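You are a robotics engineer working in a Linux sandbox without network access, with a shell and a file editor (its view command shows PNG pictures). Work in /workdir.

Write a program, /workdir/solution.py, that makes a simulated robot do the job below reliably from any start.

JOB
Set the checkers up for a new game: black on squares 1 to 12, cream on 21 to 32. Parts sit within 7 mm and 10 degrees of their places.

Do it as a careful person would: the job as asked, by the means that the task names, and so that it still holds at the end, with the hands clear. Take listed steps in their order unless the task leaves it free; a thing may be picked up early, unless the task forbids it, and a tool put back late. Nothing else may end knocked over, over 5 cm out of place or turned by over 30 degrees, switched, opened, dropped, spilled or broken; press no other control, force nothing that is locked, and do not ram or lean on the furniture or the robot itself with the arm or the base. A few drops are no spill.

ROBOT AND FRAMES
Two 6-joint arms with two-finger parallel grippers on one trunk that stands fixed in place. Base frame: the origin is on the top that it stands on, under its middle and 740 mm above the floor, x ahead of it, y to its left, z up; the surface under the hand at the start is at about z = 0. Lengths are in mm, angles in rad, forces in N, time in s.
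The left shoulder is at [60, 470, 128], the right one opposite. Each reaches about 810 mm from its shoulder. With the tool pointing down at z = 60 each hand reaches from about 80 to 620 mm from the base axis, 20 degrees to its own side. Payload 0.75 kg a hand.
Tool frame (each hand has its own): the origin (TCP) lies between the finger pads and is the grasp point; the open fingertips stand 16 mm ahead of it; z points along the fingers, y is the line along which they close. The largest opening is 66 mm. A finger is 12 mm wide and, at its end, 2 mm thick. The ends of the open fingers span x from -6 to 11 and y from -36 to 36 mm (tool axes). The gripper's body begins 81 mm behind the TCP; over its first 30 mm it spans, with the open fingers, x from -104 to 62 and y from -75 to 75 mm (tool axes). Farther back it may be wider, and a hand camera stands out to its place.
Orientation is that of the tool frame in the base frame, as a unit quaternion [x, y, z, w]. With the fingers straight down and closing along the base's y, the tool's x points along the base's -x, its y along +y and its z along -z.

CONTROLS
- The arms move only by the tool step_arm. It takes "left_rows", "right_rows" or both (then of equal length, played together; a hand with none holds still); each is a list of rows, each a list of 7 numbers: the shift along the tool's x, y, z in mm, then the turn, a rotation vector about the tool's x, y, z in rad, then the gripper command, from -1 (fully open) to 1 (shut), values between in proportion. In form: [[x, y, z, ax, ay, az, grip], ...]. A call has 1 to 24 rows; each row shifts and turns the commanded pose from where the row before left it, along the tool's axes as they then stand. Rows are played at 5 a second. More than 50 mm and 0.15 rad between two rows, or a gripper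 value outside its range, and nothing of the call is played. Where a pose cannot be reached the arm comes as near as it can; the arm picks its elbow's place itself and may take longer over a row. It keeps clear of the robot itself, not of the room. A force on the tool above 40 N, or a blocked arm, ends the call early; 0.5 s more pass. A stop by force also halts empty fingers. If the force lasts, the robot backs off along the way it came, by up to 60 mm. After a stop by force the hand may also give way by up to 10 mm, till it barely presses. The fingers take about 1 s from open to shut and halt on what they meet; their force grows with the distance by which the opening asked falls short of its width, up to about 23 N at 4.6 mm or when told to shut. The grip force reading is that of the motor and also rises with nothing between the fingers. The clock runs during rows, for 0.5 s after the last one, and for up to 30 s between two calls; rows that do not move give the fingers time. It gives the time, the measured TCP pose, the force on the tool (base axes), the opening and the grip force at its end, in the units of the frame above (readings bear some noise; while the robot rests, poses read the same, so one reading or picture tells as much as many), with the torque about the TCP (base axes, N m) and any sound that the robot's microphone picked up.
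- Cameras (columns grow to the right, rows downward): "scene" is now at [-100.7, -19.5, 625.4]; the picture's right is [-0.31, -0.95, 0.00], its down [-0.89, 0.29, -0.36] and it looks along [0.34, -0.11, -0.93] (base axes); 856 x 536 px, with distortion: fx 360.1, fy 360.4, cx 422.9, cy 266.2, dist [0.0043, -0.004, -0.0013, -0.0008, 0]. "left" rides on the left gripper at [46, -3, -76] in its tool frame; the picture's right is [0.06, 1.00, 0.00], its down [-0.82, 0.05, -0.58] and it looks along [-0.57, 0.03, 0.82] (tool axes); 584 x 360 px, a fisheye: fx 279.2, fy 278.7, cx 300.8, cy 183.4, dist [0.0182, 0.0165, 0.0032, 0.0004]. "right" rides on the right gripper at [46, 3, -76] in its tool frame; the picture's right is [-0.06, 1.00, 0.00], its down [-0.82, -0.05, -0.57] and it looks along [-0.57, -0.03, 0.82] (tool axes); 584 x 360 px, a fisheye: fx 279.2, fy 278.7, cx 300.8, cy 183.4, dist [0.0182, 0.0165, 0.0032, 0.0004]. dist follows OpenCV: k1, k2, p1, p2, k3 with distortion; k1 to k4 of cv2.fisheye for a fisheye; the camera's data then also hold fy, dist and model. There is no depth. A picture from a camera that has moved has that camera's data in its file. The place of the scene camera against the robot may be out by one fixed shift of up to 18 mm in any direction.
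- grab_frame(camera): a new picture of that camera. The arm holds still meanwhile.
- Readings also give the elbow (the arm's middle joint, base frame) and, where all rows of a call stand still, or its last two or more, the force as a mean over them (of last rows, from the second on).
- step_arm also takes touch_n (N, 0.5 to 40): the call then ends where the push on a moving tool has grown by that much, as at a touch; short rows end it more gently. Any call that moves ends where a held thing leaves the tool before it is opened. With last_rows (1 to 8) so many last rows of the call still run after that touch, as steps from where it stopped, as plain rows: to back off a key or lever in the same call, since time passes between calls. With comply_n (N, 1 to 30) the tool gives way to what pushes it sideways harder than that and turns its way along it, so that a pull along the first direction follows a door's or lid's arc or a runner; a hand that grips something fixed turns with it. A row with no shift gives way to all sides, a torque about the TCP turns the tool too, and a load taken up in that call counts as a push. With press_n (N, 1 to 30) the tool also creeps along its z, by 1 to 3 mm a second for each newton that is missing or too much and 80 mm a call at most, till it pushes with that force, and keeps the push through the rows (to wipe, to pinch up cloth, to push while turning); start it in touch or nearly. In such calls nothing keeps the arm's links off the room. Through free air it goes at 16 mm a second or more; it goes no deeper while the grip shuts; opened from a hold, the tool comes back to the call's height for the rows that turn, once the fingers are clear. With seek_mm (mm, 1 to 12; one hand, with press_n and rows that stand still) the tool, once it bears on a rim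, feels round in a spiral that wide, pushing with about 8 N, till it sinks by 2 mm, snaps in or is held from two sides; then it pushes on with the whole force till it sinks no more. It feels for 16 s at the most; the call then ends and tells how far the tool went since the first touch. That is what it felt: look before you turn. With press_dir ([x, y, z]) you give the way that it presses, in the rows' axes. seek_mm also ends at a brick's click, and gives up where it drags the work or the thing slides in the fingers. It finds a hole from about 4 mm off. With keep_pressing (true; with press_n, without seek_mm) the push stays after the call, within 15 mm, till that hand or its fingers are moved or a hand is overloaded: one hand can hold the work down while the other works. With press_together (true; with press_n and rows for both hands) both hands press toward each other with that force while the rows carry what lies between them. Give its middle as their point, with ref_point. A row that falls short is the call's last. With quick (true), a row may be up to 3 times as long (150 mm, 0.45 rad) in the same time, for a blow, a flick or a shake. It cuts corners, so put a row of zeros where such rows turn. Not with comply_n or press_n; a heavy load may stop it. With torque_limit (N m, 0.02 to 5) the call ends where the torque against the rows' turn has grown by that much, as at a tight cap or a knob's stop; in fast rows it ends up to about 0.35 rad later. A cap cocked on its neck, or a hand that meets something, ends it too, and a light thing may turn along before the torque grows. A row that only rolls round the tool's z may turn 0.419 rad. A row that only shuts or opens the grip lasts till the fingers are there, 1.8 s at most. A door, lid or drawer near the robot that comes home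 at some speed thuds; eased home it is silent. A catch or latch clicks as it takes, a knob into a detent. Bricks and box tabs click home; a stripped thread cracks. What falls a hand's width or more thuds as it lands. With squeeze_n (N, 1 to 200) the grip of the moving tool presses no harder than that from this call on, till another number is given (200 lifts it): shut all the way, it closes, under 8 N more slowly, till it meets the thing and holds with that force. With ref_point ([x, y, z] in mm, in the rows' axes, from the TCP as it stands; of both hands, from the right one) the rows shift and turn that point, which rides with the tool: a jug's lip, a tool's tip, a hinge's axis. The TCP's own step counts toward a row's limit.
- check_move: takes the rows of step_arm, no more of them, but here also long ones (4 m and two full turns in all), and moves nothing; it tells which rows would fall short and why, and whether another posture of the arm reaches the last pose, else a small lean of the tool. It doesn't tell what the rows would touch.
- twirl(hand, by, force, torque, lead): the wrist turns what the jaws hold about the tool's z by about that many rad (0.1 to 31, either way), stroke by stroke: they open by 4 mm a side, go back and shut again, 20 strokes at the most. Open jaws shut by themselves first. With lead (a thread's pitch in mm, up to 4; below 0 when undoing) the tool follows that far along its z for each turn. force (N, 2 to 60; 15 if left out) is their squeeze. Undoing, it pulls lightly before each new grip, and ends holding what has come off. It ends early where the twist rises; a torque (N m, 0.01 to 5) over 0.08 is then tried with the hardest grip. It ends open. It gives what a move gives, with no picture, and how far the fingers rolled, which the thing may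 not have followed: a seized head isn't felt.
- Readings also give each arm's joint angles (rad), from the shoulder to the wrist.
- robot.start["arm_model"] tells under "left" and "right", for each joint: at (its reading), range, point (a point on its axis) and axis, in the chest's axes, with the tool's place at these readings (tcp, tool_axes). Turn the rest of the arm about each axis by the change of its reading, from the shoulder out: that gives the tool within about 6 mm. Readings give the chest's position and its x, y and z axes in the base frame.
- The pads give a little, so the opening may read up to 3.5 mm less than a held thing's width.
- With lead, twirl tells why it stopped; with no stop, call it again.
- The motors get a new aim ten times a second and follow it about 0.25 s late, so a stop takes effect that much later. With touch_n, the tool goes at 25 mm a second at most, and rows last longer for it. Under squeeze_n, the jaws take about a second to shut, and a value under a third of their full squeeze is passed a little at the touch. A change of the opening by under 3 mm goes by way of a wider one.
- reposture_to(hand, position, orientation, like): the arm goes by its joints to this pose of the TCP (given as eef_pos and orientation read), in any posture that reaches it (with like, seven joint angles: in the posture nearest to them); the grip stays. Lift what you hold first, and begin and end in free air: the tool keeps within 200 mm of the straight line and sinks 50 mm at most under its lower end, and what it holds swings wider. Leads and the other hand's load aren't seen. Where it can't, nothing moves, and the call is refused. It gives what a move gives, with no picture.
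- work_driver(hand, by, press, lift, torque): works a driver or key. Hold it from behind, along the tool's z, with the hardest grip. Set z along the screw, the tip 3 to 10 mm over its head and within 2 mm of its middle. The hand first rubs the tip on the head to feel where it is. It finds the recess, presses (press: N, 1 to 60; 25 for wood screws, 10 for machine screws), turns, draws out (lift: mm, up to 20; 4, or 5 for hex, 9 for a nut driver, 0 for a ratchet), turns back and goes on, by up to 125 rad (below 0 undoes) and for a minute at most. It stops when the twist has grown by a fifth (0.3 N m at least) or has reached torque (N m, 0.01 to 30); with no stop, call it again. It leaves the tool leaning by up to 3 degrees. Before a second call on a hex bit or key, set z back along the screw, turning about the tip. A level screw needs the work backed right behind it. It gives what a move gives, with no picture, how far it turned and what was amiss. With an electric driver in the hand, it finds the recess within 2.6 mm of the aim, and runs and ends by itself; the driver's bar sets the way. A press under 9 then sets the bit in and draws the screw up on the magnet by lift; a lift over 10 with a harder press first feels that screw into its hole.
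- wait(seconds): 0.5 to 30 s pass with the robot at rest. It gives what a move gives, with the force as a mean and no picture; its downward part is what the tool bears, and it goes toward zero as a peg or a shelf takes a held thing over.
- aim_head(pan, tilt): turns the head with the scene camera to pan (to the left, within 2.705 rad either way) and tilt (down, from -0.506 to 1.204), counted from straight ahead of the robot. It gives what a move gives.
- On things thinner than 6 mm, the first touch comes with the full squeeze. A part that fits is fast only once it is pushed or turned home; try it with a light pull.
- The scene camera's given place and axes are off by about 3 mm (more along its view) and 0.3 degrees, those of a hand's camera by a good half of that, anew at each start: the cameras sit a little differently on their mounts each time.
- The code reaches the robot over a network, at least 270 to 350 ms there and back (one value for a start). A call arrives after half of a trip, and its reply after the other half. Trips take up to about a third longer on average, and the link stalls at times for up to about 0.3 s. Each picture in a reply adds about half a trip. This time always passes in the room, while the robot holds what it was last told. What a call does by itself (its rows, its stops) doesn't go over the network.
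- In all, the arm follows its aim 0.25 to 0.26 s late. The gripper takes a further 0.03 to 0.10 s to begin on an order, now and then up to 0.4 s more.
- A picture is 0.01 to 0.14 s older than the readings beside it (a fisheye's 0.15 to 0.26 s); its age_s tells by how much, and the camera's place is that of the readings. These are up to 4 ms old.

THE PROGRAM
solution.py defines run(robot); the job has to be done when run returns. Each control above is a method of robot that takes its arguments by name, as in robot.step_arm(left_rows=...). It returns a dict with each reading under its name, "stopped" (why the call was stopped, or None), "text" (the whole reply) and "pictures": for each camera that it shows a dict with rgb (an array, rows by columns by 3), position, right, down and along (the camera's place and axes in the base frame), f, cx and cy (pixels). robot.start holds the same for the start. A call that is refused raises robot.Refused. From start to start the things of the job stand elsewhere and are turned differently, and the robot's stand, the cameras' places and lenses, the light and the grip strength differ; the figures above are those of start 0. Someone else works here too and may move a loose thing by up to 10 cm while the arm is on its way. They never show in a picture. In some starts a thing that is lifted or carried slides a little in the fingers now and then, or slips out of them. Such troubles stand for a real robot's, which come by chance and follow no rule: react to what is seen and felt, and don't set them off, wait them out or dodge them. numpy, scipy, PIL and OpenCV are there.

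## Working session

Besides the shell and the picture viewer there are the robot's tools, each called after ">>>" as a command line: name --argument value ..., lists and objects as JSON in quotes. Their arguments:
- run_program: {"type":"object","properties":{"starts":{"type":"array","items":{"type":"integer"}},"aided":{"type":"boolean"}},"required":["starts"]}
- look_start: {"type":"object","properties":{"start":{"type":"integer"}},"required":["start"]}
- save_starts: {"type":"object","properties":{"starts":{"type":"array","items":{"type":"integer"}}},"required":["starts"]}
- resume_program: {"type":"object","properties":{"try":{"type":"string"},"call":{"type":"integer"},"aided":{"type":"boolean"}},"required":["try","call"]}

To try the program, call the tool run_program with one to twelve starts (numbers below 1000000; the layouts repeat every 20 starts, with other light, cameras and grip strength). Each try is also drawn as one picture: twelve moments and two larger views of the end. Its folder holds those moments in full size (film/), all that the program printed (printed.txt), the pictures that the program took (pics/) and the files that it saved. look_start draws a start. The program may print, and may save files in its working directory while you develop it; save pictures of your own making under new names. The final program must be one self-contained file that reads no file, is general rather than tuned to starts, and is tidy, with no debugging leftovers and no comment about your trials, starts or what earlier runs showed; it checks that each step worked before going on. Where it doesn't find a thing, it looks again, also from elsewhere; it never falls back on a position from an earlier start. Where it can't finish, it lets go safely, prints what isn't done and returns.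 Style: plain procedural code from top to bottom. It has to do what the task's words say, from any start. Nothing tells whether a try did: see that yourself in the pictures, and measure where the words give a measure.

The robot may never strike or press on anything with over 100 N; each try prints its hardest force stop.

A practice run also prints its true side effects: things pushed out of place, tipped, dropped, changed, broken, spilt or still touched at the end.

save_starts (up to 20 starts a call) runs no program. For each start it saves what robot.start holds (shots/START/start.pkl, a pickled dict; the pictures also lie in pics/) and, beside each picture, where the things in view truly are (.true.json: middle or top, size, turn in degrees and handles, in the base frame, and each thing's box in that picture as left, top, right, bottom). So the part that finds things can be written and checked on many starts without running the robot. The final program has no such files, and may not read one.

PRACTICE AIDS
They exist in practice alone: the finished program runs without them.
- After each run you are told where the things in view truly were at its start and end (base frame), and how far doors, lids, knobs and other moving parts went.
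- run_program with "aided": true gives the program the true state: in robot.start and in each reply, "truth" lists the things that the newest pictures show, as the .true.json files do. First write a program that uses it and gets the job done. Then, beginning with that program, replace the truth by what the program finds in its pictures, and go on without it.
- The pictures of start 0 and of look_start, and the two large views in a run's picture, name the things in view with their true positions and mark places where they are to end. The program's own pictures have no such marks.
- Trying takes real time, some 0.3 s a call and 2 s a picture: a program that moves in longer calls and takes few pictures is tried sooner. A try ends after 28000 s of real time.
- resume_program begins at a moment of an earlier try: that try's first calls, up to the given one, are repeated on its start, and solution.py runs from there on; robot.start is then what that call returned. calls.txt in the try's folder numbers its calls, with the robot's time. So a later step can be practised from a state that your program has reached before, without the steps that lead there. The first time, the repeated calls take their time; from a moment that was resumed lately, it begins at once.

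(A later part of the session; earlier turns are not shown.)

>>> run_program --starts '[0,3,8,10,14,16,18,5]' --aided true

```text
start 0: the program ran to its end; ended at 65 s after 48 calls; force stops 0; side effects: none; picture: runs/007_start0/film.png
truly, at the start (base frame, mm): checker middle [351.0, -262.0, 21.0], turned 4.0 degrees; checker middle [351.0, -206.0, 21.0], turned -68.0 degrees; checker middle [352.0, -151.0, 21.0], turned -33.0 degrees; checker middle [351.0, -95.0, 21.0], turned -170.0 degrees; checker middle [323.0, -178.0, 21.0], turned -28.0 degrees; checker middle [323.0, -123.0, 21.0], turned 18.0 degrees; checker middle [324.0, -68.0, 21.0], turned 91.0 degrees; checker middle [156.0, -234.0, 21.0], turned 104.0 degrees; checker middle [157.0, -178.0, 21.0], turned -132.0 degrees; checker middle [158.0, -123.0, 21.0], turned -86.0 degrees; checker middle [158.0, -68.0, 21.0], turned -5.0 degrees; checker middle [184.0, -262.0, 21.0], turned -61.0 degrees; checker middle [184.0, -151.0, 21.0], turned -107.0 degrees; checker middle [212.0, -178.0, 21.0], turned -17.0 degrees; checker middle [214.0, -68.0, 21.0], turned -79.0 degrees; checker middle [270.0, -234.0, 21.0], turned -128.0 degrees
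truly, at the end (base frame, mm): checker middle [351.0, -262.0, 21.0], turned 4.0 degrees; checker middle [351.0, -206.0, 21.0], turned -68.0 degrees; checker middle [352.0, -151.0, 21.0], turned -33.0 degrees; checker middle [351.0, -95.0, 21.0], turned -170.0 degrees; checker middle [323.0, -178.0, 21.0], turned -28.0 degrees; checker middle [323.0, -123.0, 21.0], turned 18.0 degrees; checker middle [324.0, -68.0, 21.0], turned 91.0 degrees; checker middle [156.0, -234.0, 21.0], turned 104.0 degrees; checker middle [157.0, -178.0, 21.0], turned -132.0 degrees; checker middle [158.0, -123.0, 21.0], turned -86.0 degrees; checker middle [158.0, -68.0, 21.0], turned -5.0 degrees; checker middle [184.0, -262.0, 21.0], turned -61.0 degrees; checker middle [184.0, -151.0, 21.0], turned -107.0 degrees; checker middle [212.0, -178.0, 21.0], turned -17.0 degrees; checker middle [214.0, -68.0, 21.0], turned -79.0 degrees; checker middle [270.0, -234.0, 21.0], turned -128.0 degrees
  2.18] twist [ 1.3   0.04 -0.66]
low True (0.31, 135, 142) at [ 63.1  -51.97  99.38] shift [10.52 10.92  2.38] twist [ 1.06 -0.61 -0.58]
low True (0.34, 142, 181) at [35.58 74.28 99.05] shift [-17.89  38.64   3.63] twist [ 1.13 -0.02 -0.57]
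far False (0.01, 0, 336) at [ 99.36   0.23 142.75] shift [-17.89  38.64   3.63] twist [ 1.13 -0.02 -0.57]
tips False (0.0, 0, 336) at [ 156.16 -169.97   98.46] shift [-17.89  38.64   3.63] twist [ 1.13 -0.02 -0.57]
tips False (0.0, 0, 336) at [ 157.3  -169.67   98.27] shift [-17.89  38.64   3.63] twist [ 1.13 -0.02 -0.57]
side True (0.08, 37, 60) at [   6.89 -172.63   37.25] shift [-70.66  36.99   1.77] twist [ 0.77 -0.52 -0.71]
hover True (0.16, 72, 82) at [ 95.51 -98.1   41.13] shift [11.82 10.69  2.19] twist [ 0.79 -0.4  -0.84]
hover True (0.3, 134, 155) at [-13.59 -43.    28.73] shift [10.7  11.13  2.27] twist [ 1.03  0.12 -0.81]
near True (0.26, 121, 135) at [-14.26 -40.08   5.81] shift [10.66 11.35  2.5 ] twist [ 1.09 -0.04 -0.84]
STOP time: 59.8
left_eef_pos: [325.4, 430.6, 247.3]
left_orientation: [-0.003, 1.0, -0.009, -0.003]
left_contact_force: [1.0, 0.3, 0.7]
left_moment: [0.03, 0.09, -0.01]
left_finger_gap: 66.0
left_finger_force: 0.1
left_joint angles: [0.134, -0.297, 0.0, 1.819, 0.017, 1.623, 0.138]
left_elbow: [31.4, 474.6, 431.8]
right_eef_pos: [245.8, -210.7, 33.0]
right_orientation: [-0.009, 1.0, -0.007, -0.002]
right_contact_force: [-0.2, -0.2, 1.1]
right_moment: [0.11, -0.13, 0.03]
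right_finger_gap: 35.6
right_finger_force: 0.0
right_joint angles: [0.953, 0.096, 0.0, 2.152, -0.007, 0.908, 0.939]
right_elbow: [110.2, -396.8, 422.5]
right joints allow a turn about the tool's z of: [2.094, -4.014]
chest position: [-0.0, 0.1, 128.1]
chest axes: [[1.0, 0.0, 0.0], [0.0, 1.0, 0.0], [0.0, 0.0, 1.0]]
head pan, tilt: [-0.318, 1.201]
stopped in row 8 (right hand): the force on the tool changed by as much as was asked; the commanded pose now lies on the row's line, as far along as the tool got
touch stopped in row 8 (right hand): the force on the tool changed by as much as was asked; the commanded pose now lies on the row's line, as far along as the tool got [-0.2, -0.2, 1.1] [-14.9  -41.28   1.52] 59.8
touch True (0.25, 115, 132) at [-15.02 -41.36   1.7 ] shift [10.54 11.27  2.68] twist [ 1.03 -0.08 -0.78]
[0.89, 1.27, 0.02] [-15.32 -41.69   1.7 ]
[1.51, 2.61, 0.78] [-15.32 -41.79   1.7 ]
after [2.3 3.2 6.5]
up True (0.33, 147, 166) at [-17.67 -45.66  44.89] shift [10.75 10.92  2.3 ] twist [ 1.19 -0.09 -0.71]

start 3: the program ran to its end; ended at 68 s after 48 calls; force stops 0; side effects: none; picture: runs/007_start3/film.png
truly, at the start (base frame, mm): checker middle [351.0, -262.0, 21.0], turned 4.0 degrees; checker middle [351.0, -206.0, 21.0], turned -68.0 degrees; checker middle [351.0, -151.0, 21.0], turned -33.0 degrees; checker middle [351.0, -95.0, 21.0], turned -170.0 degrees; checker middle [323.0, -179.0, 21.0], turned -28.0 degrees; checker middle [323.0, -123.0, 21.0], turned 18.0 degrees; checker middle [324.0, -68.0, 21.0], turned 91.0 degrees; checker middle [156.0, -234.0, 21.0], turned 104.0 degrees; checker middle [157.0, -179.0, 21.0], turned -132.0 degrees; checker middle [158.0, -123.0, 21.0], turned -86.0 degrees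; checker middle [158.0, -68.0, 21.0], turned -5.0 degrees; checker middle [184.0, -262.0, 21.0], turned -61.0 degrees; checker middle [184.0, -151.0, 21.0], turned -107.0 degrees; checker middle [212.0, -179.0, 21.0], turned -17.0 degrees; checker middle [214.0, -68.0, 21.0], turned -79.0 degrees; checker middle [270.0, -234.0, 21.0], turned -128.0 degrees
truly, at the end (base frame, mm): checker middle [351.0, -262.0, 21.0], turned 4.0 degrees; checker middle [351.0, -206.0, 21.0], turned -68.0 degrees; checker middle [352.0, -151.0, 21.0], turned -33.0 degrees; checker middle [351.0, -95.0, 21.0], turned -170.0 degrees; checker middle [323.0, -179.0, 21.0], turned -28.0 degrees; checker middle [323.0, -123.0, 21.0], turned 18.0 degrees; checker middle [324.0, -68.0, 21.0], turned 91.0 degrees; checker middle [156.0, -234.0, 21.0], turned 104.0 degrees; checker middle [157.0, -178.0, 21.0], turned -132.0 degrees; checker middle [158.0, -123.0, 21.0], turned -86.0 degrees; checker middle [158.0, -68.0, 21.0], turned -5.0 degrees; checker middle [184.0, -262.0, 21.0], turned -61.0 degrees; checker middle [184.0, -151.0, 21.0], turned -107.0 degrees; checker middle [212.0, -178.0, 21.0], turned -17.0 degrees; checker middle [214.0, -68.0, 21.0], turned -79.0 degrees; checker middle [270.0, -234.0, 21.0], turned -128.0 degrees
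t [13.11  5.74 -0.84] twist [-1.01  0.35 -1.23]
low True (0.29, 136, 142) at [ 62.47 -50.98  98.22] shift [11.05  6.53 -0.65] twist [-1.19  0.23 -1.24]
low True (0.32, 139, 179) at [37.89 74.61 99.75] shift [-15.87  34.41  -0.23] twist [-1.22  0.25 -1.42]
far False (0.01, 0, 336) at [101.19   2.52 144.18] shift [-15.87  34.41  -0.23] twist [-1.22  0.25 -1.42]
tips False (0.0, 0, 336) at [ 158.58 -170.99   99.67] shift [-15.87  34.41  -0.23] twist [-1.22  0.25 -1.42]
tips False (0.0, 0, 336) at [ 159.01 -171.42  100.36] shift [-15.87  34.41  -0.23] twist [-1.22  0.25 -1.42]
side True (0.1, 45, 66) at [   5.15 -169.39   39.34] shift [-73.44  35.26   0.23] twist [-1.18  1.35 -1.16]
hover True (0.14, 67, 76) at [ 97.78 -98.32  38.82] shift [10.74  7.67 -0.39] twist [-1.24  0.67 -1.23]
hover True (0.25, 116, 140) at [ -8.87 -43.38  26.79] shift [12.53  6.44 -0.97] twist [-1.12  0.48 -1.05]
near True (0.26, 122, 138) at [-14.89 -41.8    6.07] shift [12.45  6.67 -0.95] twist [-1.04  0.52 -0.89]
STOP time: 62.3
left_eef_pos: [329.5, 431.8, 250.3]
left_orientation: [-0.002, 1.0, 0.0, 0.002]
left_contact_force: [0.7, 0.5, 0.3]
left_moment: [0.0, -0.03, -0.01]
left_finger_gap: 65.9
left_finger_force: 0.1
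left_joint angles: [0.141, -0.286, 0.0, 1.799, 0.0, 1.627, 0.145]
left_elbow: [35.3, 474.4, 430.9]
right_eef_pos: [241.0, -205.6, 33.6]
right_orientation: [-0.013, 1.0, 0.01, 0.011]
right_contact_force: [0.9, 0.3, 2.9]
right_moment: [0.24, 0.04, -0.01]
right_finger_gap: 35.8
right_finger_force: 0.1
right_joint angles: [0.974, 0.075, 0.0, 2.18, -0.007, 0.857, 0.953]
right_elbow: [108.4, -401.3, 423.6]
right joints allow a turn about the tool's z of: [2.094, -4.014]
chest position: [0.2, -0.0, 128.0]
chest axes: [[1.0, 0.0, 0.0], [0.0, 1.0, 0.0], [0.0, 0.0, 1.0]]
head pan, tilt: [0.03, 0.885]
stopped in row 11 (right hand): the force on the tool changed by as much as was asked; the commanded pose now lies on the row's line, as far along as the tool got
touch stopped in row 11 (right hand): the force on the tool changed by as much as was asked; the commanded pose now lies on the row's line, as far along as the tool got [0.9, 0.3, 2.9] [-14.29 -40.82  -1.43] 62.3
touch True (0.23, 115, 128) at [-14.49 -40.92  -1.45] shift [12.25  6.57 -0.96] twist [-0.93  0.47 -0.97]
[2.19, 2.07, 1.78] [-14.49 -40.98  -1.45]
[3.04, 3.25, 1.85] [-14.59 -41.07  -1.35]
after [3.2 4.3 6.4]
up True (0.33, 139, 162) at [-17.54 -46.15  43.1 ] shift [12.73  6.16 -0.17] twist [-1.02  0.36 -1.1 ]

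start 8: the program ran to its end; ended at 68 s after 48 calls; force stops 0; side effects: none; picture: runs/007_start8/film.png
truly, at the start (base frame, mm): checker middle [351.0, -262.0, 21.0], turned 4.0 degrees; checker middle [351.0, -206.0, 21.0], turned -68.0 degrees; checker middle [352.0, -151.0, 21.0], turned -33.0 degrees; checker middle [351.0, -95.0, 21.0], turned -170.0 degrees; checker middle [323.0, -178.0, 21.0], turned -28.0 degrees; checker middle [323.0, -123.0, 21.0], turned 18.0 degrees; checker middle [324.0, -68.0, 21.0], turned 91.0 degrees; checker middle [156.0, -234.0, 21.0], turned 104.0 degrees; checker middle [157.0, -178.0, 21.0], turned -132.0 degrees; checker middle [158.0, -123.0, 21.0], turned -86.0 degrees; checker middle [158.0, -68.0, 21.0], turned -5.0 degrees; checker middle [184.0, -262.0, 21.0], turned -61.0 degrees; checker middle [184.0, -151.0, 21.0], turned -107.0 degrees; checker middle [212.0, -178.0, 21.0], turned -17.0 degrees; checker middle [214.0, -68.0, 21.0], turned -79.0 degrees; checker middle [270.0, -234.0, 21.0], turned -128.0 degrees
truly, at the end (base frame, mm): checker middle [351.0, -262.0, 21.0], turned 4.0 degrees; checker middle [351.0, -206.0, 21.0], turned -68.0 degrees; checker middle [351.0, -151.0, 21.0], turned -33.0 degrees; checker middle [351.0, -95.0, 21.0], turned -170.0 degrees; checker middle [323.0, -179.0, 21.0], turned -28.0 degrees; checker middle [323.0, -123.0, 21.0], turned 18.0 degrees; checker middle [324.0, -68.0, 21.0], turned 91.0 degrees; checker middle [156.0, -234.0, 21.0], turned 104.0 degrees; checker middle [157.0, -179.0, 21.0], turned -132.0 degrees; checker middle [158.0, -123.0, 21.0], turned -86.0 degrees; checker middle [158.0, -68.0, 21.0], turned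 -5.0 degrees; checker middle [184.0, -262.0, 21.0], turned -61.0 degrees; checker middle [184.0, -151.0, 21.0], turned -107.0 degrees; checker middle [212.0, -179.0, 21.0], turned -17.0 degrees; checker middle [214.0, -68.0, 21.0], turned -79.0 degrees; checker middle [270.0, -234.0, 21.0], turned -128.0 degrees
 -2.33  0.49] twist [ 2.64 -0.05 -0.39]
low True (0.3, 135, 143) at [ 64.48 -52.76 100.24] shift [ 7.1  -2.44  0.81] twist [ 2.4  -0.9  -0.21]
low True (0.32, 144, 182) at [37.01 76.18 98.57] shift [-21.1   25.82   1.53] twist [ 2.57  0.08 -0.24]
far False (0.01, 0, 336) at [100.19   1.01 143.06] shift [-21.1   25.82   1.53] twist [ 2.57  0.08 -0.24]
tips False (0.0, 0, 336) at [ 158.59 -169.94   99.13] shift [-21.1   25.82   1.53] twist [ 2.57  0.08 -0.24]
tips False (0.0, 0, 336) at [ 158.   -169.45   99.26] shift [-21.1   25.82   1.53] twist [ 2.57  0.08 -0.24]
side True (0.06, 34, 62) at [  63.64 -174.08   40.52] shift [-17.92  21.99   2.65] twist [ 1.59 -1.94 -0.71]
hover True (0.24, 99, 114) at [ 39.41 -97.82  38.77] shift [ 8.08 -3.01  1.14] twist [ 2.08 -1.09 -0.78]
hover True (0.3, 135, 158) at [-14.09 -44.32  30.1 ] shift [ 7.11 -2.45  0.41] twist [ 2.49 -0.34 -0.69]
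near True (0.25, 124, 140) at [-13.47 -41.55   6.67] shift [ 7.21 -2.21  0.62] twist [ 2.4  -0.24 -0.76]
STOP time: 62.4
left_eef_pos: [329.4, 429.7, 249.9]
left_orientation: [0.0, 1.0, 0.0, 0.001]
left_contact_force: [0.5, -0.9, 0.9]
left_moment: [0.05, 0.09, -0.02]
left_finger_gap: 65.9
left_finger_force: 0.2
left_joint angles: [0.148, -0.284, 0.0, 1.799, 0.0, 1.627, 0.148]
left_elbow: [33.2, 470.6, 434.3]
right_eef_pos: [245.8, -213.6, 34.1]
right_orientation: [-0.004, 1.0, -0.019, -0.004]
right_contact_force: [-0.4, -0.4, 0.7]
right_moment: [0.14, -0.07, -0.04]
right_finger_gap: 36.1
right_finger_force: 0.1
right_joint angles: [0.953, 0.101, 0.0, 2.143, -0.017, 0.935, 0.955]
right_elbow: [109.1, -398.4, 419.3]
right joints allow a turn about the tool's z of: [2.094, -4.014]
chest position: [-0.0, 0.1, 128.0]
chest axes: [[1.0, 0.0, 0.0], [0.0, 1.0, 0.0], [0.0, 0.0, 1.0]]
head pan, tilt: [-0.171, 1.082]
stopped in row 10 (right hand): the force on the tool changed by as much as was asked; the commanded pose now lies on the row's line, as far along as the tool got
touch stopped in row 10 (right hand): the force on the tool changed by as much as was asked; the commanded pose now lies on the row's line, as far along as the tool got [-0.4, -0.4, 0.7] [-14.34 -40.94   0.76] 62.4
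touch True (0.23, 118, 134) at [-14.27 -41.16   0.65] shift [ 7.28 -2.44  0.51] twist [ 2.32 -0.25 -0.72]
[1.92, 2.51, 0.93] [-14.36 -41.28   0.65]
[1.13, 1.8, 0.05] [-14.6  -41.41   0.76]
after [2.3 3.5 6.6]
up True (0.32, 144, 166) at [-17.6  -45.06  44.4 ] shift [ 6.86 -2.21  0.65] twist [ 2.52 -0.2  -0.62]

start 10: the program ran to its end; ended at 65 s after 48 calls; force stops 0; side effects: none; picture: runs/007_start10/film.png
truly, at the start (base frame, mm): checker middle [351.0, -262.0, 21.0], turned 4.0 degrees; checker middle [351.0, -206.0, 21.0], turned -68.0 degrees; checker middle [351.0, -151.0, 21.0], turned -33.0 degrees; checker middle [351.0, -95.0, 21.0], turned -170.0 degrees; checker middle [323.0, -179.0, 21.0], turned -28.0 degrees; checker middle [323.0, -123.0, 21.0], turned 18.0 degrees; checker middle [324.0, -68.0, 21.0], turned 91.0 degrees; checker middle [156.0, -234.0, 21.0], turned 104.0 degrees; checker middle [157.0, -179.0, 21.0], turned -132.0 degrees; checker middle [158.0, -123.0, 21.0], turned -86.0 degrees; checker middle [158.0, -68.0, 21.0], turned -5.0 degrees; checker middle [184.0, -262.0, 21.0], turned -61.0 degrees; checker middle [184.0, -151.0, 21.0], turned -107.0 degrees; checker middle [212.0, -179.0, 21.0], turned -17.0 degrees; checker middle [214.0, -68.0, 21.0], turned -79.0 degrees; checker middle [270.0, -234.0, 21.0], turned -128.0 degrees
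truly, at the end (base frame, mm): checker middle [351.0, -262.0, 21.0], turned 4.0 degrees; checker middle [351.0, -206.0, 21.0], turned -68.0 degrees; checker middle [351.0, -151.0, 21.0], turned -33.0 degrees; checker middle [351.0, -96.0, 21.0], turned -170.0 degrees; checker middle [323.0, -179.0, 21.0], turned -28.0 degrees; checker middle [323.0, -123.0, 21.0], turned 18.0 degrees; checker middle [324.0, -68.0, 21.0], turned 91.0 degrees; checker middle [156.0, -234.0, 21.0], turned 104.0 degrees; checker middle [157.0, -179.0, 21.0], turned -132.0 degrees; checker middle [158.0, -123.0, 21.0], turned -86.0 degrees; checker middle [158.0, -68.0, 21.0], turned -5.0 degrees; checker middle [183.0, -262.0, 21.0], turned -61.0 degrees; checker middle [184.0, -151.0, 21.0], turned -107.0 degrees; checker middle [212.0, -179.0, 21.0], turned -17.0 degrees; checker middle [214.0, -68.0, 21.0], turned -79.0 degrees; checker middle [270.0, -234.0, 21.0], turned -128.0 degrees
shift [ -4.13 -10.94   0.46] twist [1.37 0.48 1.22]
low True (0.3, 136, 142) at [ 63.39 -50.29 101.34] shift [ -4.54 -10.66   1.5 ] twist [ 1.18 -0.13  1.2 ]
low True (0.33, 143, 181) at [38.17 75.3  98.51] shift [-31.67  17.12   1.63] twist [1.29 0.29 1.29]
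far False (0.01, 0, 336) at [ 99.88   3.27 141.95] shift [-31.67  17.12   1.63] twist [1.29 0.29 1.29]
tips False (0.0, 0, 336) at [ 157.79 -169.74   99.82] shift [-31.67  17.12   1.63] twist [1.29 0.29 1.29]
tips False (0.0, 0, 336) at [ 158.23 -170.17  100.01] shift [-31.67  17.12   1.63] twist [1.29 0.29 1.29]
side True (0.09, 41, 63) at [   3.71 -171.28   39.43] shift [-86.77  15.44   2.89] twist [ 0.91 -0.44  0.75]
hover True (0.16, 71, 81) at [ 96.34 -97.52  39.59] shift [ -3.08 -10.8    1.39] twist [ 1.2  -0.12  0.94]
hover True (0.28, 131, 152) at [-13.38 -41.32  25.37] shift [ -3.85 -10.83   0.96] twist [1.21 0.34 1.04]
near True (0.25, 118, 137) at [-13.83 -41.88   6.43] shift [ -3.73 -10.9    0.76] twist [1.17 0.2  0.93]
STOP time: 59.8
left_eef_pos: [329.8, 429.5, 248.8]
left_orientation: [0.0, 1.0, 0.002, 0.0]
left_contact_force: [0.6, 0.2, 1.0]
left_moment: [-0.01, 0.07, -0.01]
left_finger_gap: 66.0
left_finger_force: 0.0
left_joint angles: [0.152, -0.283, 0.0, 1.799, -0.003, 1.627, 0.15]
left_elbow: [29.9, 473.3, 431.7]
right_eef_pos: [244.4, -210.7, 34.2]
right_orientation: [0.009, 1.0, -0.009, 0.005]
right_contact_force: [0.2, 1.0, 0.9]
right_moment: [0.1, 0.01, 0.01]
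right_finger_gap: 35.7
right_finger_force: 0.1
right_joint angles: [0.965, 0.089, 0.0, 2.157, -0.023, 0.906, 0.995]
right_elbow: [107.9, -396.8, 420.9]
right joints allow a turn about the tool's z of: [1.92, -4.014]
chest position: [0.2, 0.1, 128.1]
chest axes: [[1.0, 0.0, 0.0], [0.0, 1.0, 0.0], [0.0, 0.0, 1.0]]
head pan, tilt: [-0.016, 0.906]
stopped in row 9 (right hand): the force on the tool changed by as much as was asked; the commanded pose now lies on the row's line, as far along as the tool got
touch stopped in row 9 (right hand): the force on the tool changed by as much as was asked; the commanded pose now lies on the row's line, as far along as the tool got [0.2, 1.0, 0.9] [-13.4  -41.64   0.92] 59.8
touch True (0.23, 114, 130) at [-13.62 -41.67   0.95] shift [ -3.96 -10.92   0.79] twist [1.21 0.24 0.96]
[-1.43, -1.82, 0.25] [-15.09 -43.13   1.37]
[-1.85, -2.4, -0.36] [-14.99 -43.03   1.37]
after [1.4 3.2 7.5]
up True (0.33, 143, 163) at [-16.27 -45.97  44.34] shift [ -3.65 -10.37   1.2 ] twist [1.38 0.35 1.01]

start 14: the program ran to its end; ended at 68 s after 48 calls; force stops 0; side effects: none; picture: runs/007_start14/film.png
truly, at the start (base frame, mm): checker middle [351.0, -262.0, 21.0], turned 4.0 degrees; checker middle [351.0, -206.0, 21.0], turned -68.0 degrees; checker middle [351.0, -151.0, 21.0], turned -33.0 degrees; checker middle [351.0, -95.0, 21.0], turned -170.0 degrees; checker middle [323.0, -179.0, 21.0], turned -28.0 degrees; checker middle [323.0, -123.0, 21.0], turned 18.0 degrees; checker middle [324.0, -68.0, 21.0], turned 91.0 degrees; checker middle [156.0, -234.0, 21.0], turned 104.0 degrees; checker middle [157.0, -179.0, 21.0], turned -132.0 degrees; checker middle [158.0, -123.0, 21.0], turned -86.0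 degrees; checker middle [158.0, -68.0, 21.0], turned -5.0 degrees; checker middle [184.0, -262.0, 21.0], turned -61.0 degrees; checker middle [184.0, -151.0, 21.0], turned -107.0 degrees; checker middle [212.0, -179.0, 21.0], turned -17.0 degrees; checker middle [214.0, -68.0, 21.0], turned -79.0 degrees; checker middle [270.0, -234.0, 21.0], turned -128.0 degrees
truly, at the end (base frame, mm): checker middle [351.0, -262.0, 21.0], turned 4.0 degrees; checker middle [351.0, -206.0, 21.0], turned -68.0 degrees; checker middle [351.0, -151.0, 21.0], turned -33.0 degrees; checker middle [351.0, -96.0, 21.0], turned -170.0 degrees; checker middle [323.0, -179.0, 21.0], turned -28.0 degrees; checker middle [323.0, -123.0, 21.0], turned 18.0 degrees; checker middle [324.0, -68.0, 21.0], turned 91.0 degrees; checker middle [156.0, -234.0, 21.0], turned 104.0 degrees; checker middle [157.0, -179.0, 21.0], turned -132.0 degrees; checker middle [158.0, -123.0, 21.0], turned -86.0 degrees; checker middle [158.0, -68.0, 21.0], turned -5.0 degrees; checker middle [184.0, -262.0, 21.0], turned -61.0 degrees; checker middle [184.0, -151.0, 21.0], turned -107.0 degrees; checker middle [212.0, -179.0, 21.0], turned -17.0 degrees; checker middle [214.0, -68.0, 21.0], turned -79.0 degrees; checker middle [270.0, -234.0, 21.0], turned -128.0 degrees
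-3.22  9.5  -1.8 ] twist [-2.15 -4.13 -1.38]
low True (0.3, 137, 142) at [ 64.09 -50.16 101.64] shift [-4.98  8.85 -1.  ] twist [-2.72 -4.09 -1.51]
low True (0.33, 141, 180) at [37.69 79.44 96.04] shift [-33.01  39.14  -1.67] twist [-2.19 -4.01 -1.75]
far False (0.01, 0, 336) at [101.61   1.97 141.6 ] shift [-33.01  39.14  -1.67] twist [-2.19 -4.01 -1.75]
tips False (0.0, 0, 336) at [ 158.21 -170.38  100.87] shift [-33.01  39.14  -1.67] twist [-2.19 -4.01 -1.75]
tips False (0.0, 0, 336) at [ 158.61 -170.22  101.07] shift [-33.01  39.14  -1.67] twist [-2.19 -4.01 -1.75]
side True (0.07, 38, 58) at [   7.15 -176.93   39.84] shift [-89.28  32.42   1.27] twist [-3.64 -2.1  -0.57]
hover True (0.14, 71, 81) at [ 96.77 -96.72  38.9 ] shift [-5.55  8.19  0.22] twist [-2.99 -3.19 -0.76]
hover True (0.26, 118, 141) at [ -9.94 -41.08  25.62] shift [-4.39 10.13 -1.33] twist [-1.71 -3.63 -0.43]
near True (0.26, 124, 139) at [-14.68 -40.7    8.09] shift [-5.01 10.22 -1.31] twist [-1.48 -3.46 -0.19]
STOP time: 62.1
left_eef_pos: [330.0, 429.1, 249.0]
left_orientation: [0.0, 1.0, 0.0, 0.0]
left_contact_force: [0.1, 0.2, -0.2]
left_moment: [0.01, 0.11, 0.03]
left_finger_gap: 65.8
left_finger_force: 0.1
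left_joint angles: [0.15, -0.283, 0.0, 1.799, 0.0, 1.625, 0.148]
left_elbow: [36.5, 476.3, 431.1]
right_eef_pos: [239.3, -211.2, 36.9]
right_orientation: [-0.006, 0.999, 0.024, -0.021]
right_contact_force: [-1.2, -0.4, 2.6]
right_moment: [0.07, -0.06, -0.02]
right_finger_gap: 36.2
right_finger_force: 0.2
right_joint angles: [0.925, 0.063, 0.0, 2.183, 0.082, 0.885, 0.86]
right_elbow: [109.0, -407.9, 424.1]
right joints allow a turn about the tool's z of: [2.094, -3.84]
chest position: [0.1, 0.1, 128.0]
chest axes: [[1.0, 0.0, 0.0], [0.0, 1.0, 0.0], [0.0, 0.0, 1.0]]
head pan, tilt: [0.112, 1.058]
stopped in row 9 (right hand): the force on the tool changed by as much as was asked; the commanded pose now lies on the row's line, as far along as the tool got
touch stopped in row 9 (right hand): the force on the tool changed by as much as was asked; the commanded pose now lies on the row's line, as far along as the tool got [-1.2, -0.4, 2.6] [-14.88 -40.59   1.79] 62.1
touch True (0.26, 121, 136) at [-15.   -40.64   1.75] shift [-5.14 10.17 -1.35] twist [-1.48 -3.39 -0.13]
[-1.03, -0.87, 0.2] [-16.23 -41.27   1.69]
[-0.96, -0.62, -0.17] [-16.23 -41.27   1.69]
after [2.  2.3 5.6]
up True (0.33, 149, 166) at [-17.19 -44.23  45.84] shift [-3.85  9.73 -1.67] twist [-1.69 -3.85 -0.65]

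start 16: the program ran to its end; ended at 66 s after 48 calls; force stops 0; side effects: none; picture: runs/007_start16/film.png
truly, at the start (base frame, mm): checker middle [451.0, -262.0, 21.0], turned 4.0 degrees; checker middle [451.0, -206.0, 21.0], turned -68.0 degrees; checker middle [451.0, -151.0, 21.0], turned -33.0 degrees; checker middle [451.0, -96.0, 21.0], turned -170.0 degrees; checker middle [423.0, -179.0, 21.0], turned -28.0 degrees; checker middle [423.0, -123.0, 21.0], turned 18.0 degrees; checker middle [424.0, -68.0, 21.0], turned 91.0 degrees; checker middle [256.0, -234.0, 21.0], turned 104.0 degrees; checker middle [257.0, -179.0, 21.0], turned -132.0 degrees; checker middle [258.0, -123.0, 21.0], turned -86.0 degrees; checker middle [258.0, -68.0, 21.0], turned -5.0 degrees; checker middle [284.0, -262.0, 21.0], turned -61.0 degrees; checker middle [284.0, -151.0, 21.0], turned -107.0 degrees; checker middle [312.0, -179.0, 21.0], turned -17.0 degrees; checker middle [314.0, -68.0, 21.0], turned -79.0 degrees; checker middle [370.0, -234.0, 21.0], turned -128.0 degrees
truly, at the end (base frame, mm): checker middle [451.0, -262.0, 21.0], turned 4.0 degrees; checker middle [451.0, -206.0, 21.0], turned -68.0 degrees; checker middle [451.0, -151.0, 21.0], turned -33.0 degrees; checker middle [451.0, -96.0, 21.0], turned -170.0 degrees; checker middle [423.0, -179.0, 21.0], turned -28.0 degrees; checker middle [423.0, -123.0, 21.0], turned 18.0 degrees; checker middle [424.0, -68.0, 21.0], turned 91.0 degrees; checker middle [256.0, -234.0, 21.0], turned 104.0 degrees; checker middle [257.0, -179.0, 21.0], turned -132.0 degrees; checker middle [258.0, -123.0, 21.0], turned -86.0 degrees; checker middle [258.0, -68.0, 21.0], turned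 -5.0 degrees; checker middle [283.0, -262.0, 21.0], turned -61.0 degrees; checker middle [283.0, -151.0, 21.0], turned -107.0 degrees; checker middle [312.0, -179.0, 21.0], turned -17.0 degrees; checker middle [314.0, -68.0, 21.0], turned -79.0 degrees; checker middle [370.0, -234.0, 21.0], turned -128.0 degrees
57 -49.67  93.26] shift [ 1.4  -9.11 -1.21] twist [1.95 0.17 0.7 ]
low True (0.3, 126, 142) at [ 64.9  -52.04  99.22] shift [ 1.72 -9.   -1.06] twist [1.75 0.04 0.74]
low True (0.32, 136, 181) at [37.23 76.44 99.58] shift [-25.93  18.76   0.19] twist [1.62 0.26 0.97]
far False (-0.0, 0, 336) at [101.03   0.64 139.12] shift [-25.93  18.76   0.19] twist [1.62 0.26 0.97]
tips False (0.0, 0, 336) at [ 159.12 -171.07  100.09] shift [-25.93  18.76   0.19] twist [1.62 0.26 0.97]
tips False (0.0, 0, 336) at [ 159.42 -170.36  100.09] shift [-25.93  18.76   0.19] twist [1.62 0.26 0.97]
side True (0.07, 32, 57) at [  60.95 -172.07   32.  ] shift [-24.58  16.8   -1.26] twist [1.82 0.3  0.6 ]
hover True (0.24, 97, 106) at [ 38.51 -96.82  35.05] shift [ 1.68 -9.38 -0.9 ] twist [ 1.56 -0.2   0.38]
hover True (0.27, 125, 151) at [-12.2  -42.76  24.86] shift [ 1.79 -9.04 -0.79] twist [1.74 0.42 0.36]
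near True (0.25, 120, 136) at [-13.48 -41.36   7.34] shift [ 1.73 -9.04 -0.85] twist [1.7  0.47 0.38]
STOP time: 61.1
left_eef_pos: [329.5, 430.8, 248.4]
left_orientation: [0.001, 1.0, 0.001, 0.001]
left_contact_force: [0.4, -0.4, -0.8]
left_moment: [0.03, -0.01, 0.04]
left_finger_gap: 66.1
left_finger_force: 0.1
left_joint angles: [0.147, -0.286, 0.0, 1.805, -0.002, 1.621, 0.145]
left_elbow: [30.4, 473.8, 436.3]
right_eef_pos: [345.4, -208.6, 33.4]
right_orientation: [0.002, 1.0, -0.015, 0.002]
right_contact_force: [2.4, 2.1, 2.1]
right_moment: [0.04, -0.06, 0.06]
right_finger_gap: 35.8
right_finger_force: 0.0
right_joint angles: [0.754, 0.284, 0.0, 1.874, -0.028, 1.002, 0.773]
right_elbow: [162.0, -372.1, 398.6]
right joints allow a turn about the tool's z of: [2.269, -3.84]
chest position: [0.0, -0.1, 128.0]
chest axes: [[1.0, 0.0, 0.0], [0.0, 1.0, 0.0], [0.0, 0.0, 1.0]]
head pan, tilt: [-0.559, 1.026]
stopped in row 12 (right hand): the force on the tool changed by as much as was asked; the commanded pose now lies on the row's line, as far along as the tool got
touch stopped in row 12 (right hand): the force on the tool changed by as much as was asked; the commanded pose now lies on the row's line, as far along as the tool got [2.4, 2.1, 2.1] [-13.78 -41.2   -1.46] 61.1
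touch True (0.23, 109, 128) at [-13.55 -41.07  -1.21] shift [ 1.96 -8.91 -0.61] twist [1.58 0.36 0.26]
[2.71, 2.58, 1.13] [-13.75 -41.39  -1.01]
[1.82, 1.49, -0.18] [-14.18 -41.62  -0.9 ]
after [2.1 2.1 8.6]
up True (0.32, 138, 163) at [-16.83 -44.02  40.23] shift [ 1.66 -8.93 -0.94] twist [1.81 0.57 0.43]

start 18: the program ran to its end; ended at 65 s after 48 calls; force stops 0; side effects: none; picture: runs/007_start18/film.png
truly, at the start (base frame, mm): checker middle [351.0, -262.0, 21.0], turned 4.0 degrees; checker middle [351.0, -206.0, 21.0], turned -68.0 degrees; checker middle [352.0, -151.0, 21.0], turned -33.0 degrees; checker middle [351.0, -95.0, 21.0], turned -170.0 degrees; checker middle [323.0, -178.0, 21.0], turned -28.0 degrees; checker middle [323.0, -123.0, 21.0], turned 18.0 degrees; checker middle [324.0, -68.0, 21.0], turned 91.0 degrees; checker middle [156.0, -234.0, 21.0], turned 104.0 degrees; checker middle [157.0, -178.0, 21.0], turned -132.0 degrees; checker middle [158.0, -123.0, 21.0], turned -86.0 degrees; checker middle [158.0, -68.0, 21.0], turned -5.0 degrees; checker middle [184.0, -262.0, 21.0], turned -61.0 degrees; checker middle [184.0, -151.0, 21.0], turned -107.0 degrees; checker middle [212.0, -178.0, 21.0], turned -17.0 degrees; checker middle [214.0, -68.0, 21.0], turned -79.0 degrees; checker middle [270.0, -234.0, 21.0], turned -128.0 degrees
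truly, at the end (base frame, mm): checker middle [351.0, -262.0, 21.0], turned 4.0 degrees; checker middle [351.0, -206.0, 21.0], turned -68.0 degrees; checker middle [351.0, -151.0, 21.0], turned -33.0 degrees; checker middle [351.0, -96.0, 21.0], turned -170.0 degrees; checker middle [323.0, -179.0, 21.0], turned -28.0 degrees; checker middle [323.0, -123.0, 21.0], turned 18.0 degrees; checker middle [324.0, -68.0, 21.0], turned 91.0 degrees; checker middle [156.0, -234.0, 21.0], turned 104.0 degrees; checker middle [157.0, -179.0, 21.0], turned -132.0 degrees; checker middle [158.0, -123.0, 21.0], turned -86.0 degrees; checker middle [158.0, -68.0, 21.0], turned -5.0 degrees; checker middle [183.0, -262.0, 21.0], turned -61.0 degrees; checker middle [183.0, -151.0, 21.0], turned -107.0 degrees; checker middle [212.0, -179.0, 21.0], turned -17.0 degrees; checker middle [214.0, -68.0, 21.0], turned -79.0 degrees; checker middle [270.0, -234.0, 21.0], turned -128.0 degrees
6.06  1.41] twist [ 0.97  0.42 -0.94]
low True (0.3, 135, 142) at [ 63.69 -53.83  99.18] shift [-7.37 -5.65  1.62] twist [ 0.76 -0.02 -0.98]
low True (0.32, 143, 181) at [39.02 74.75 99.72] shift [-35.1   21.98   2.35] twist [ 0.89  0.24 -0.9 ]
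far False (0.01, 0, 336) at [101.16   1.07 144.36] shift [-35.1   21.98   2.35] twist [ 0.89  0.24 -0.9 ]
tips False (0.0, 0, 336) at [ 157.47 -169.72  101.35] shift [-35.1   21.98   2.35] twist [ 0.89  0.24 -0.9 ]
tips False (0.0, 0, 336) at [ 157.87 -169.41  101.65] shift [-35.1   21.98   2.35] twist [ 0.89  0.24 -0.9 ]
side True (0.08, 39, 60) at [   6.09 -171.77   36.47] shift [-89.28  20.77   1.84] twist [ 0.57 -0.29 -1.03]
hover True (0.15, 67, 76) at [  96.38 -100.74   37.93] shift [-6.92 -5.68  1.83] twist [ 0.51 -0.25 -0.95]
hover True (0.27, 121, 143) at [-11.58 -43.72  21.78] shift [-6.91 -5.55  1.36] twist [ 0.92  0.23 -1.01]
near True (0.26, 124, 140) at [-13.72 -40.64   9.76] shift [-7.37 -5.45  1.29] twist [ 0.93  0.38 -0.91]
STOP time: 60.0
left_eef_pos: [331.7, 429.7, 249.3]
left_orientation: [0.001, 1.0, 0.003, -0.001]
left_contact_force: [0.4, 0.3, 0.9]
left_moment: [0.02, 0.12, -0.03]
left_finger_gap: 65.9
left_finger_force: 0.0
left_joint angles: [0.15, -0.276, 0.0, 1.792, -0.003, 1.628, 0.147]
left_elbow: [37.0, 475.5, 434.3]
right_eef_pos: [244.4, -209.2, 33.4]
right_orientation: [-0.011, 1.0, -0.008, 0.004]
right_contact_force: [0.1, 0.3, 2.6]
right_moment: [0.24, -0.02, -0.04]
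right_finger_gap: 35.7
right_finger_force: 0.2
right_joint angles: [0.967, 0.094, 0.0, 2.154, -0.021, 0.902, 0.955]
right_elbow: [112.2, -397.0, 420.6]
right joints allow a turn about the tool's z of: [2.094, -4.014]
chest position: [0.0, -0.1, 128.2]
chest axes: [[1.0, 0.0, 0.0], [0.0, 1.0, 0.0], [0.0, 0.0, 1.0]]
head pan, tilt: [-0.019, 1.199]
stopped in row 13 (right hand): the force on the tool changed by as much as was asked; the commanded pose now lies on the row's line, as far along as the tool got
touch stopped in row 13 (right hand): the force on the tool changed by as much as was asked; the commanded pose now lies on the row's line, as far along as the tool got [0.1, 0.3, 2.6] [-13.45 -40.12   0.66] 60.0
touch True (0.23, 113, 130) at [-13.29 -39.85   0.46] shift [-7.21 -5.18  1.08] twist [ 0.84  0.22 -0.98]
[0.7, 0.35, 0.6] [-13.82 -40.28   0.46]
[0.86, 0.56, 0.2] [-13.82 -40.38   0.46]
after [2.  2.8 7.3]
up True (0.33, 143, 165) at [-15.6  -43.67  43.39] shift [-6.77 -5.35  1.24] twist [ 1.    0.45 -1.07]

start 5: the program ran to its end; ended at 68 s after 48 calls; force stops 0; side effects: none; picture: runs/007_start5/film.png
truly, at the start (base frame, mm): checker middle [351.0, -262.0, 21.0], turned 4.0 degrees; checker middle [351.0, -206.0, 21.0], turned -68.0 degrees; checker middle [352.0, -151.0, 21.0], turned -33.0 degrees; checker middle [351.0, -95.0, 21.0], turned -170.0 degrees; checker middle [323.0, -178.0, 21.0], turned -28.0 degrees; checker middle [323.0, -123.0, 21.0], turned 18.0 degrees; checker middle [324.0, -68.0, 21.0], turned 91.0 degrees; checker middle [156.0, -234.0, 21.0], turned 104.0 degrees; checker middle [157.0, -178.0, 21.0], turned -132.0 degrees; checker middle [158.0, -123.0, 21.0], turned -86.0 degrees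; checker middle [158.0, -68.0, 21.0], turned -5.0 degrees; checker middle [184.0, -262.0, 21.0], turned -61.0 degrees; checker middle [184.0, -151.0, 21.0], turned -107.0 degrees; checker middle [212.0, -178.0, 21.0], turned -17.0 degrees; checker middle [214.0, -68.0, 21.0], turned -79.0 degrees; checker middle [270.0, -234.0, 21.0], turned -128.0 degrees
truly, at the end (base frame, mm): checker middle [351.0, -262.0, 21.0], turned 4.0 degrees; checker middle [351.0, -206.0, 21.0], turned -68.0 degrees; checker middle [352.0, -151.0, 21.0], turned -33.0 degrees; checker middle [351.0, -95.0, 21.0], turned -170.0 degrees; checker middle [323.0, -178.0, 21.0], turned -28.0 degrees; checker middle [323.0, -123.0, 21.0], turned 18.0 degrees; checker middle [324.0, -68.0, 21.0], turned 91.0 degrees; checker middle [156.0, -234.0, 21.0], turned 104.0 degrees; checker middle [157.0, -178.0, 21.0], turned -132.0 degrees; checker middle [158.0, -123.0, 21.0], turned -86.0 degrees; checker middle [158.0, -68.0, 21.0], turned -5.0 degrees; checker middle [184.0, -262.0, 21.0], turned -61.0 degrees; checker middle [184.0, -151.0, 21.0], turned -107.0 degrees; checker middle [212.0, -178.0, 21.0], turned -17.0 degrees; checker middle [214.0, -68.0, 21.0], turned -79.0 degrees; checker middle [270.0, -234.0, 21.0], turned -128.0 degrees
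3 -8.59 -1.43] twist [-1.67 -1.5   1.97]
low True (0.3, 134, 142) at [ 63.49 -52.08  99.5 ] shift [ 4.85 -7.92 -0.7 ] twist [-2.11 -1.68  1.87]
low True (0.32, 143, 179) at [39.82 74.35 97.87] shift [-22.33  20.35  -0.96] twist [-1.99 -1.62  1.63]
far False (-0.0, 12, 54) at [101.27   1.13 144.46] shift [-22.33  20.35  -0.96] twist [-1.99 -1.62  1.63]
tips False (0.0, 0, 336) at [ 158.85 -171.32   99.49] shift [-22.33  20.35  -0.96] twist [-1.99 -1.62  1.63]
tips False (0.0, 0, 336) at [ 159.25 -171.22   99.79] shift [-22.33  20.35  -0.96] twist [-1.99 -1.62  1.63]
side True (0.09, 41, 62) at [   4.62 -173.53   40.57] shift [-79.8   18.33   0.31] twist [-2.33 -0.27  2.27]
hover True (0.14, 67, 76) at [ 98.54 -97.66  38.54] shift [ 4.45 -8.03 -0.21] twist [-2.36 -1.08  2.16]
hover True (0.25, 120, 141) at [ -8.38 -43.47  26.2 ] shift [ 6.31 -8.   -1.08] twist [-1.59 -1.31  2.54]
near True (0.26, 118, 137) at [-15.03 -41.27   5.31] shift [ 5.56 -7.85 -1.03] twist [-1.61 -1.33  2.63]
STOP time: 62.7
left_eef_pos: [330.0, 430.6, 250.3]
left_orientation: [0.0, 1.0, 0.002, 0.001]
left_contact_force: [0.4, 0.2, 0.6]
left_moment: [0.0, 0.07, -0.03]
left_finger_gap: 66.0
left_finger_force: 0.1
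left_joint angles: [0.148, -0.284, 0.0, 1.796, -0.003, 1.628, 0.147]
left_elbow: [31.6, 474.4, 434.1]
right_eef_pos: [239.2, -207.0, 35.2]
right_orientation: [0.017, 1.0, 0.019, -0.003]
right_contact_force: [-0.7, -0.4, 0.1]
right_moment: [0.1, -0.18, 0.04]
right_finger_gap: 35.6
right_finger_force: 0.1
right_joint angles: [0.956, 0.066, 0.0, 2.185, 0.037, 0.862, 0.963]
right_elbow: [105.6, -402.0, 423.4]
right joints allow a turn about the tool's z of: [2.094, -4.014]
chest position: [-0.1, -0.0, 127.9]
chest axes: [[1.0, 0.0, 0.0], [0.0, 1.0, 0.0], [0.0, 0.0, 1.0]]
head pan, tilt: [-0.194, 1.051]
stopped in row 9 (right hand): the force on the tool changed by as much as was asked; the commanded pose now lies on the row's line, as far along as the tool got
touch stopped in row 9 (right hand): the force on the tool changed by as much as was asked; the commanded pose now lies on the row's line, as far along as the tool got [-0.7, -0.4, 0.1] [-14.93 -41.17   0.21] 62.7
touch True (0.25, 118, 132) at [-14.96 -41.04   0.16] shift [ 5.53 -7.73 -1.08] twist [-1.52 -1.27  2.72]
[1.13, 1.93, -0.29] [-15.29 -41.34   0.16]
[1.92, 2.65, 0.41] [-15.39 -41.44   0.16]
after [3.4 3.4 6.4]
up True (0.33, 146, 166) at [-17.8  -45.43  43.64] shift [ 6.75 -8.07 -1.26] twist [-1.66 -1.35  2.34]
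```

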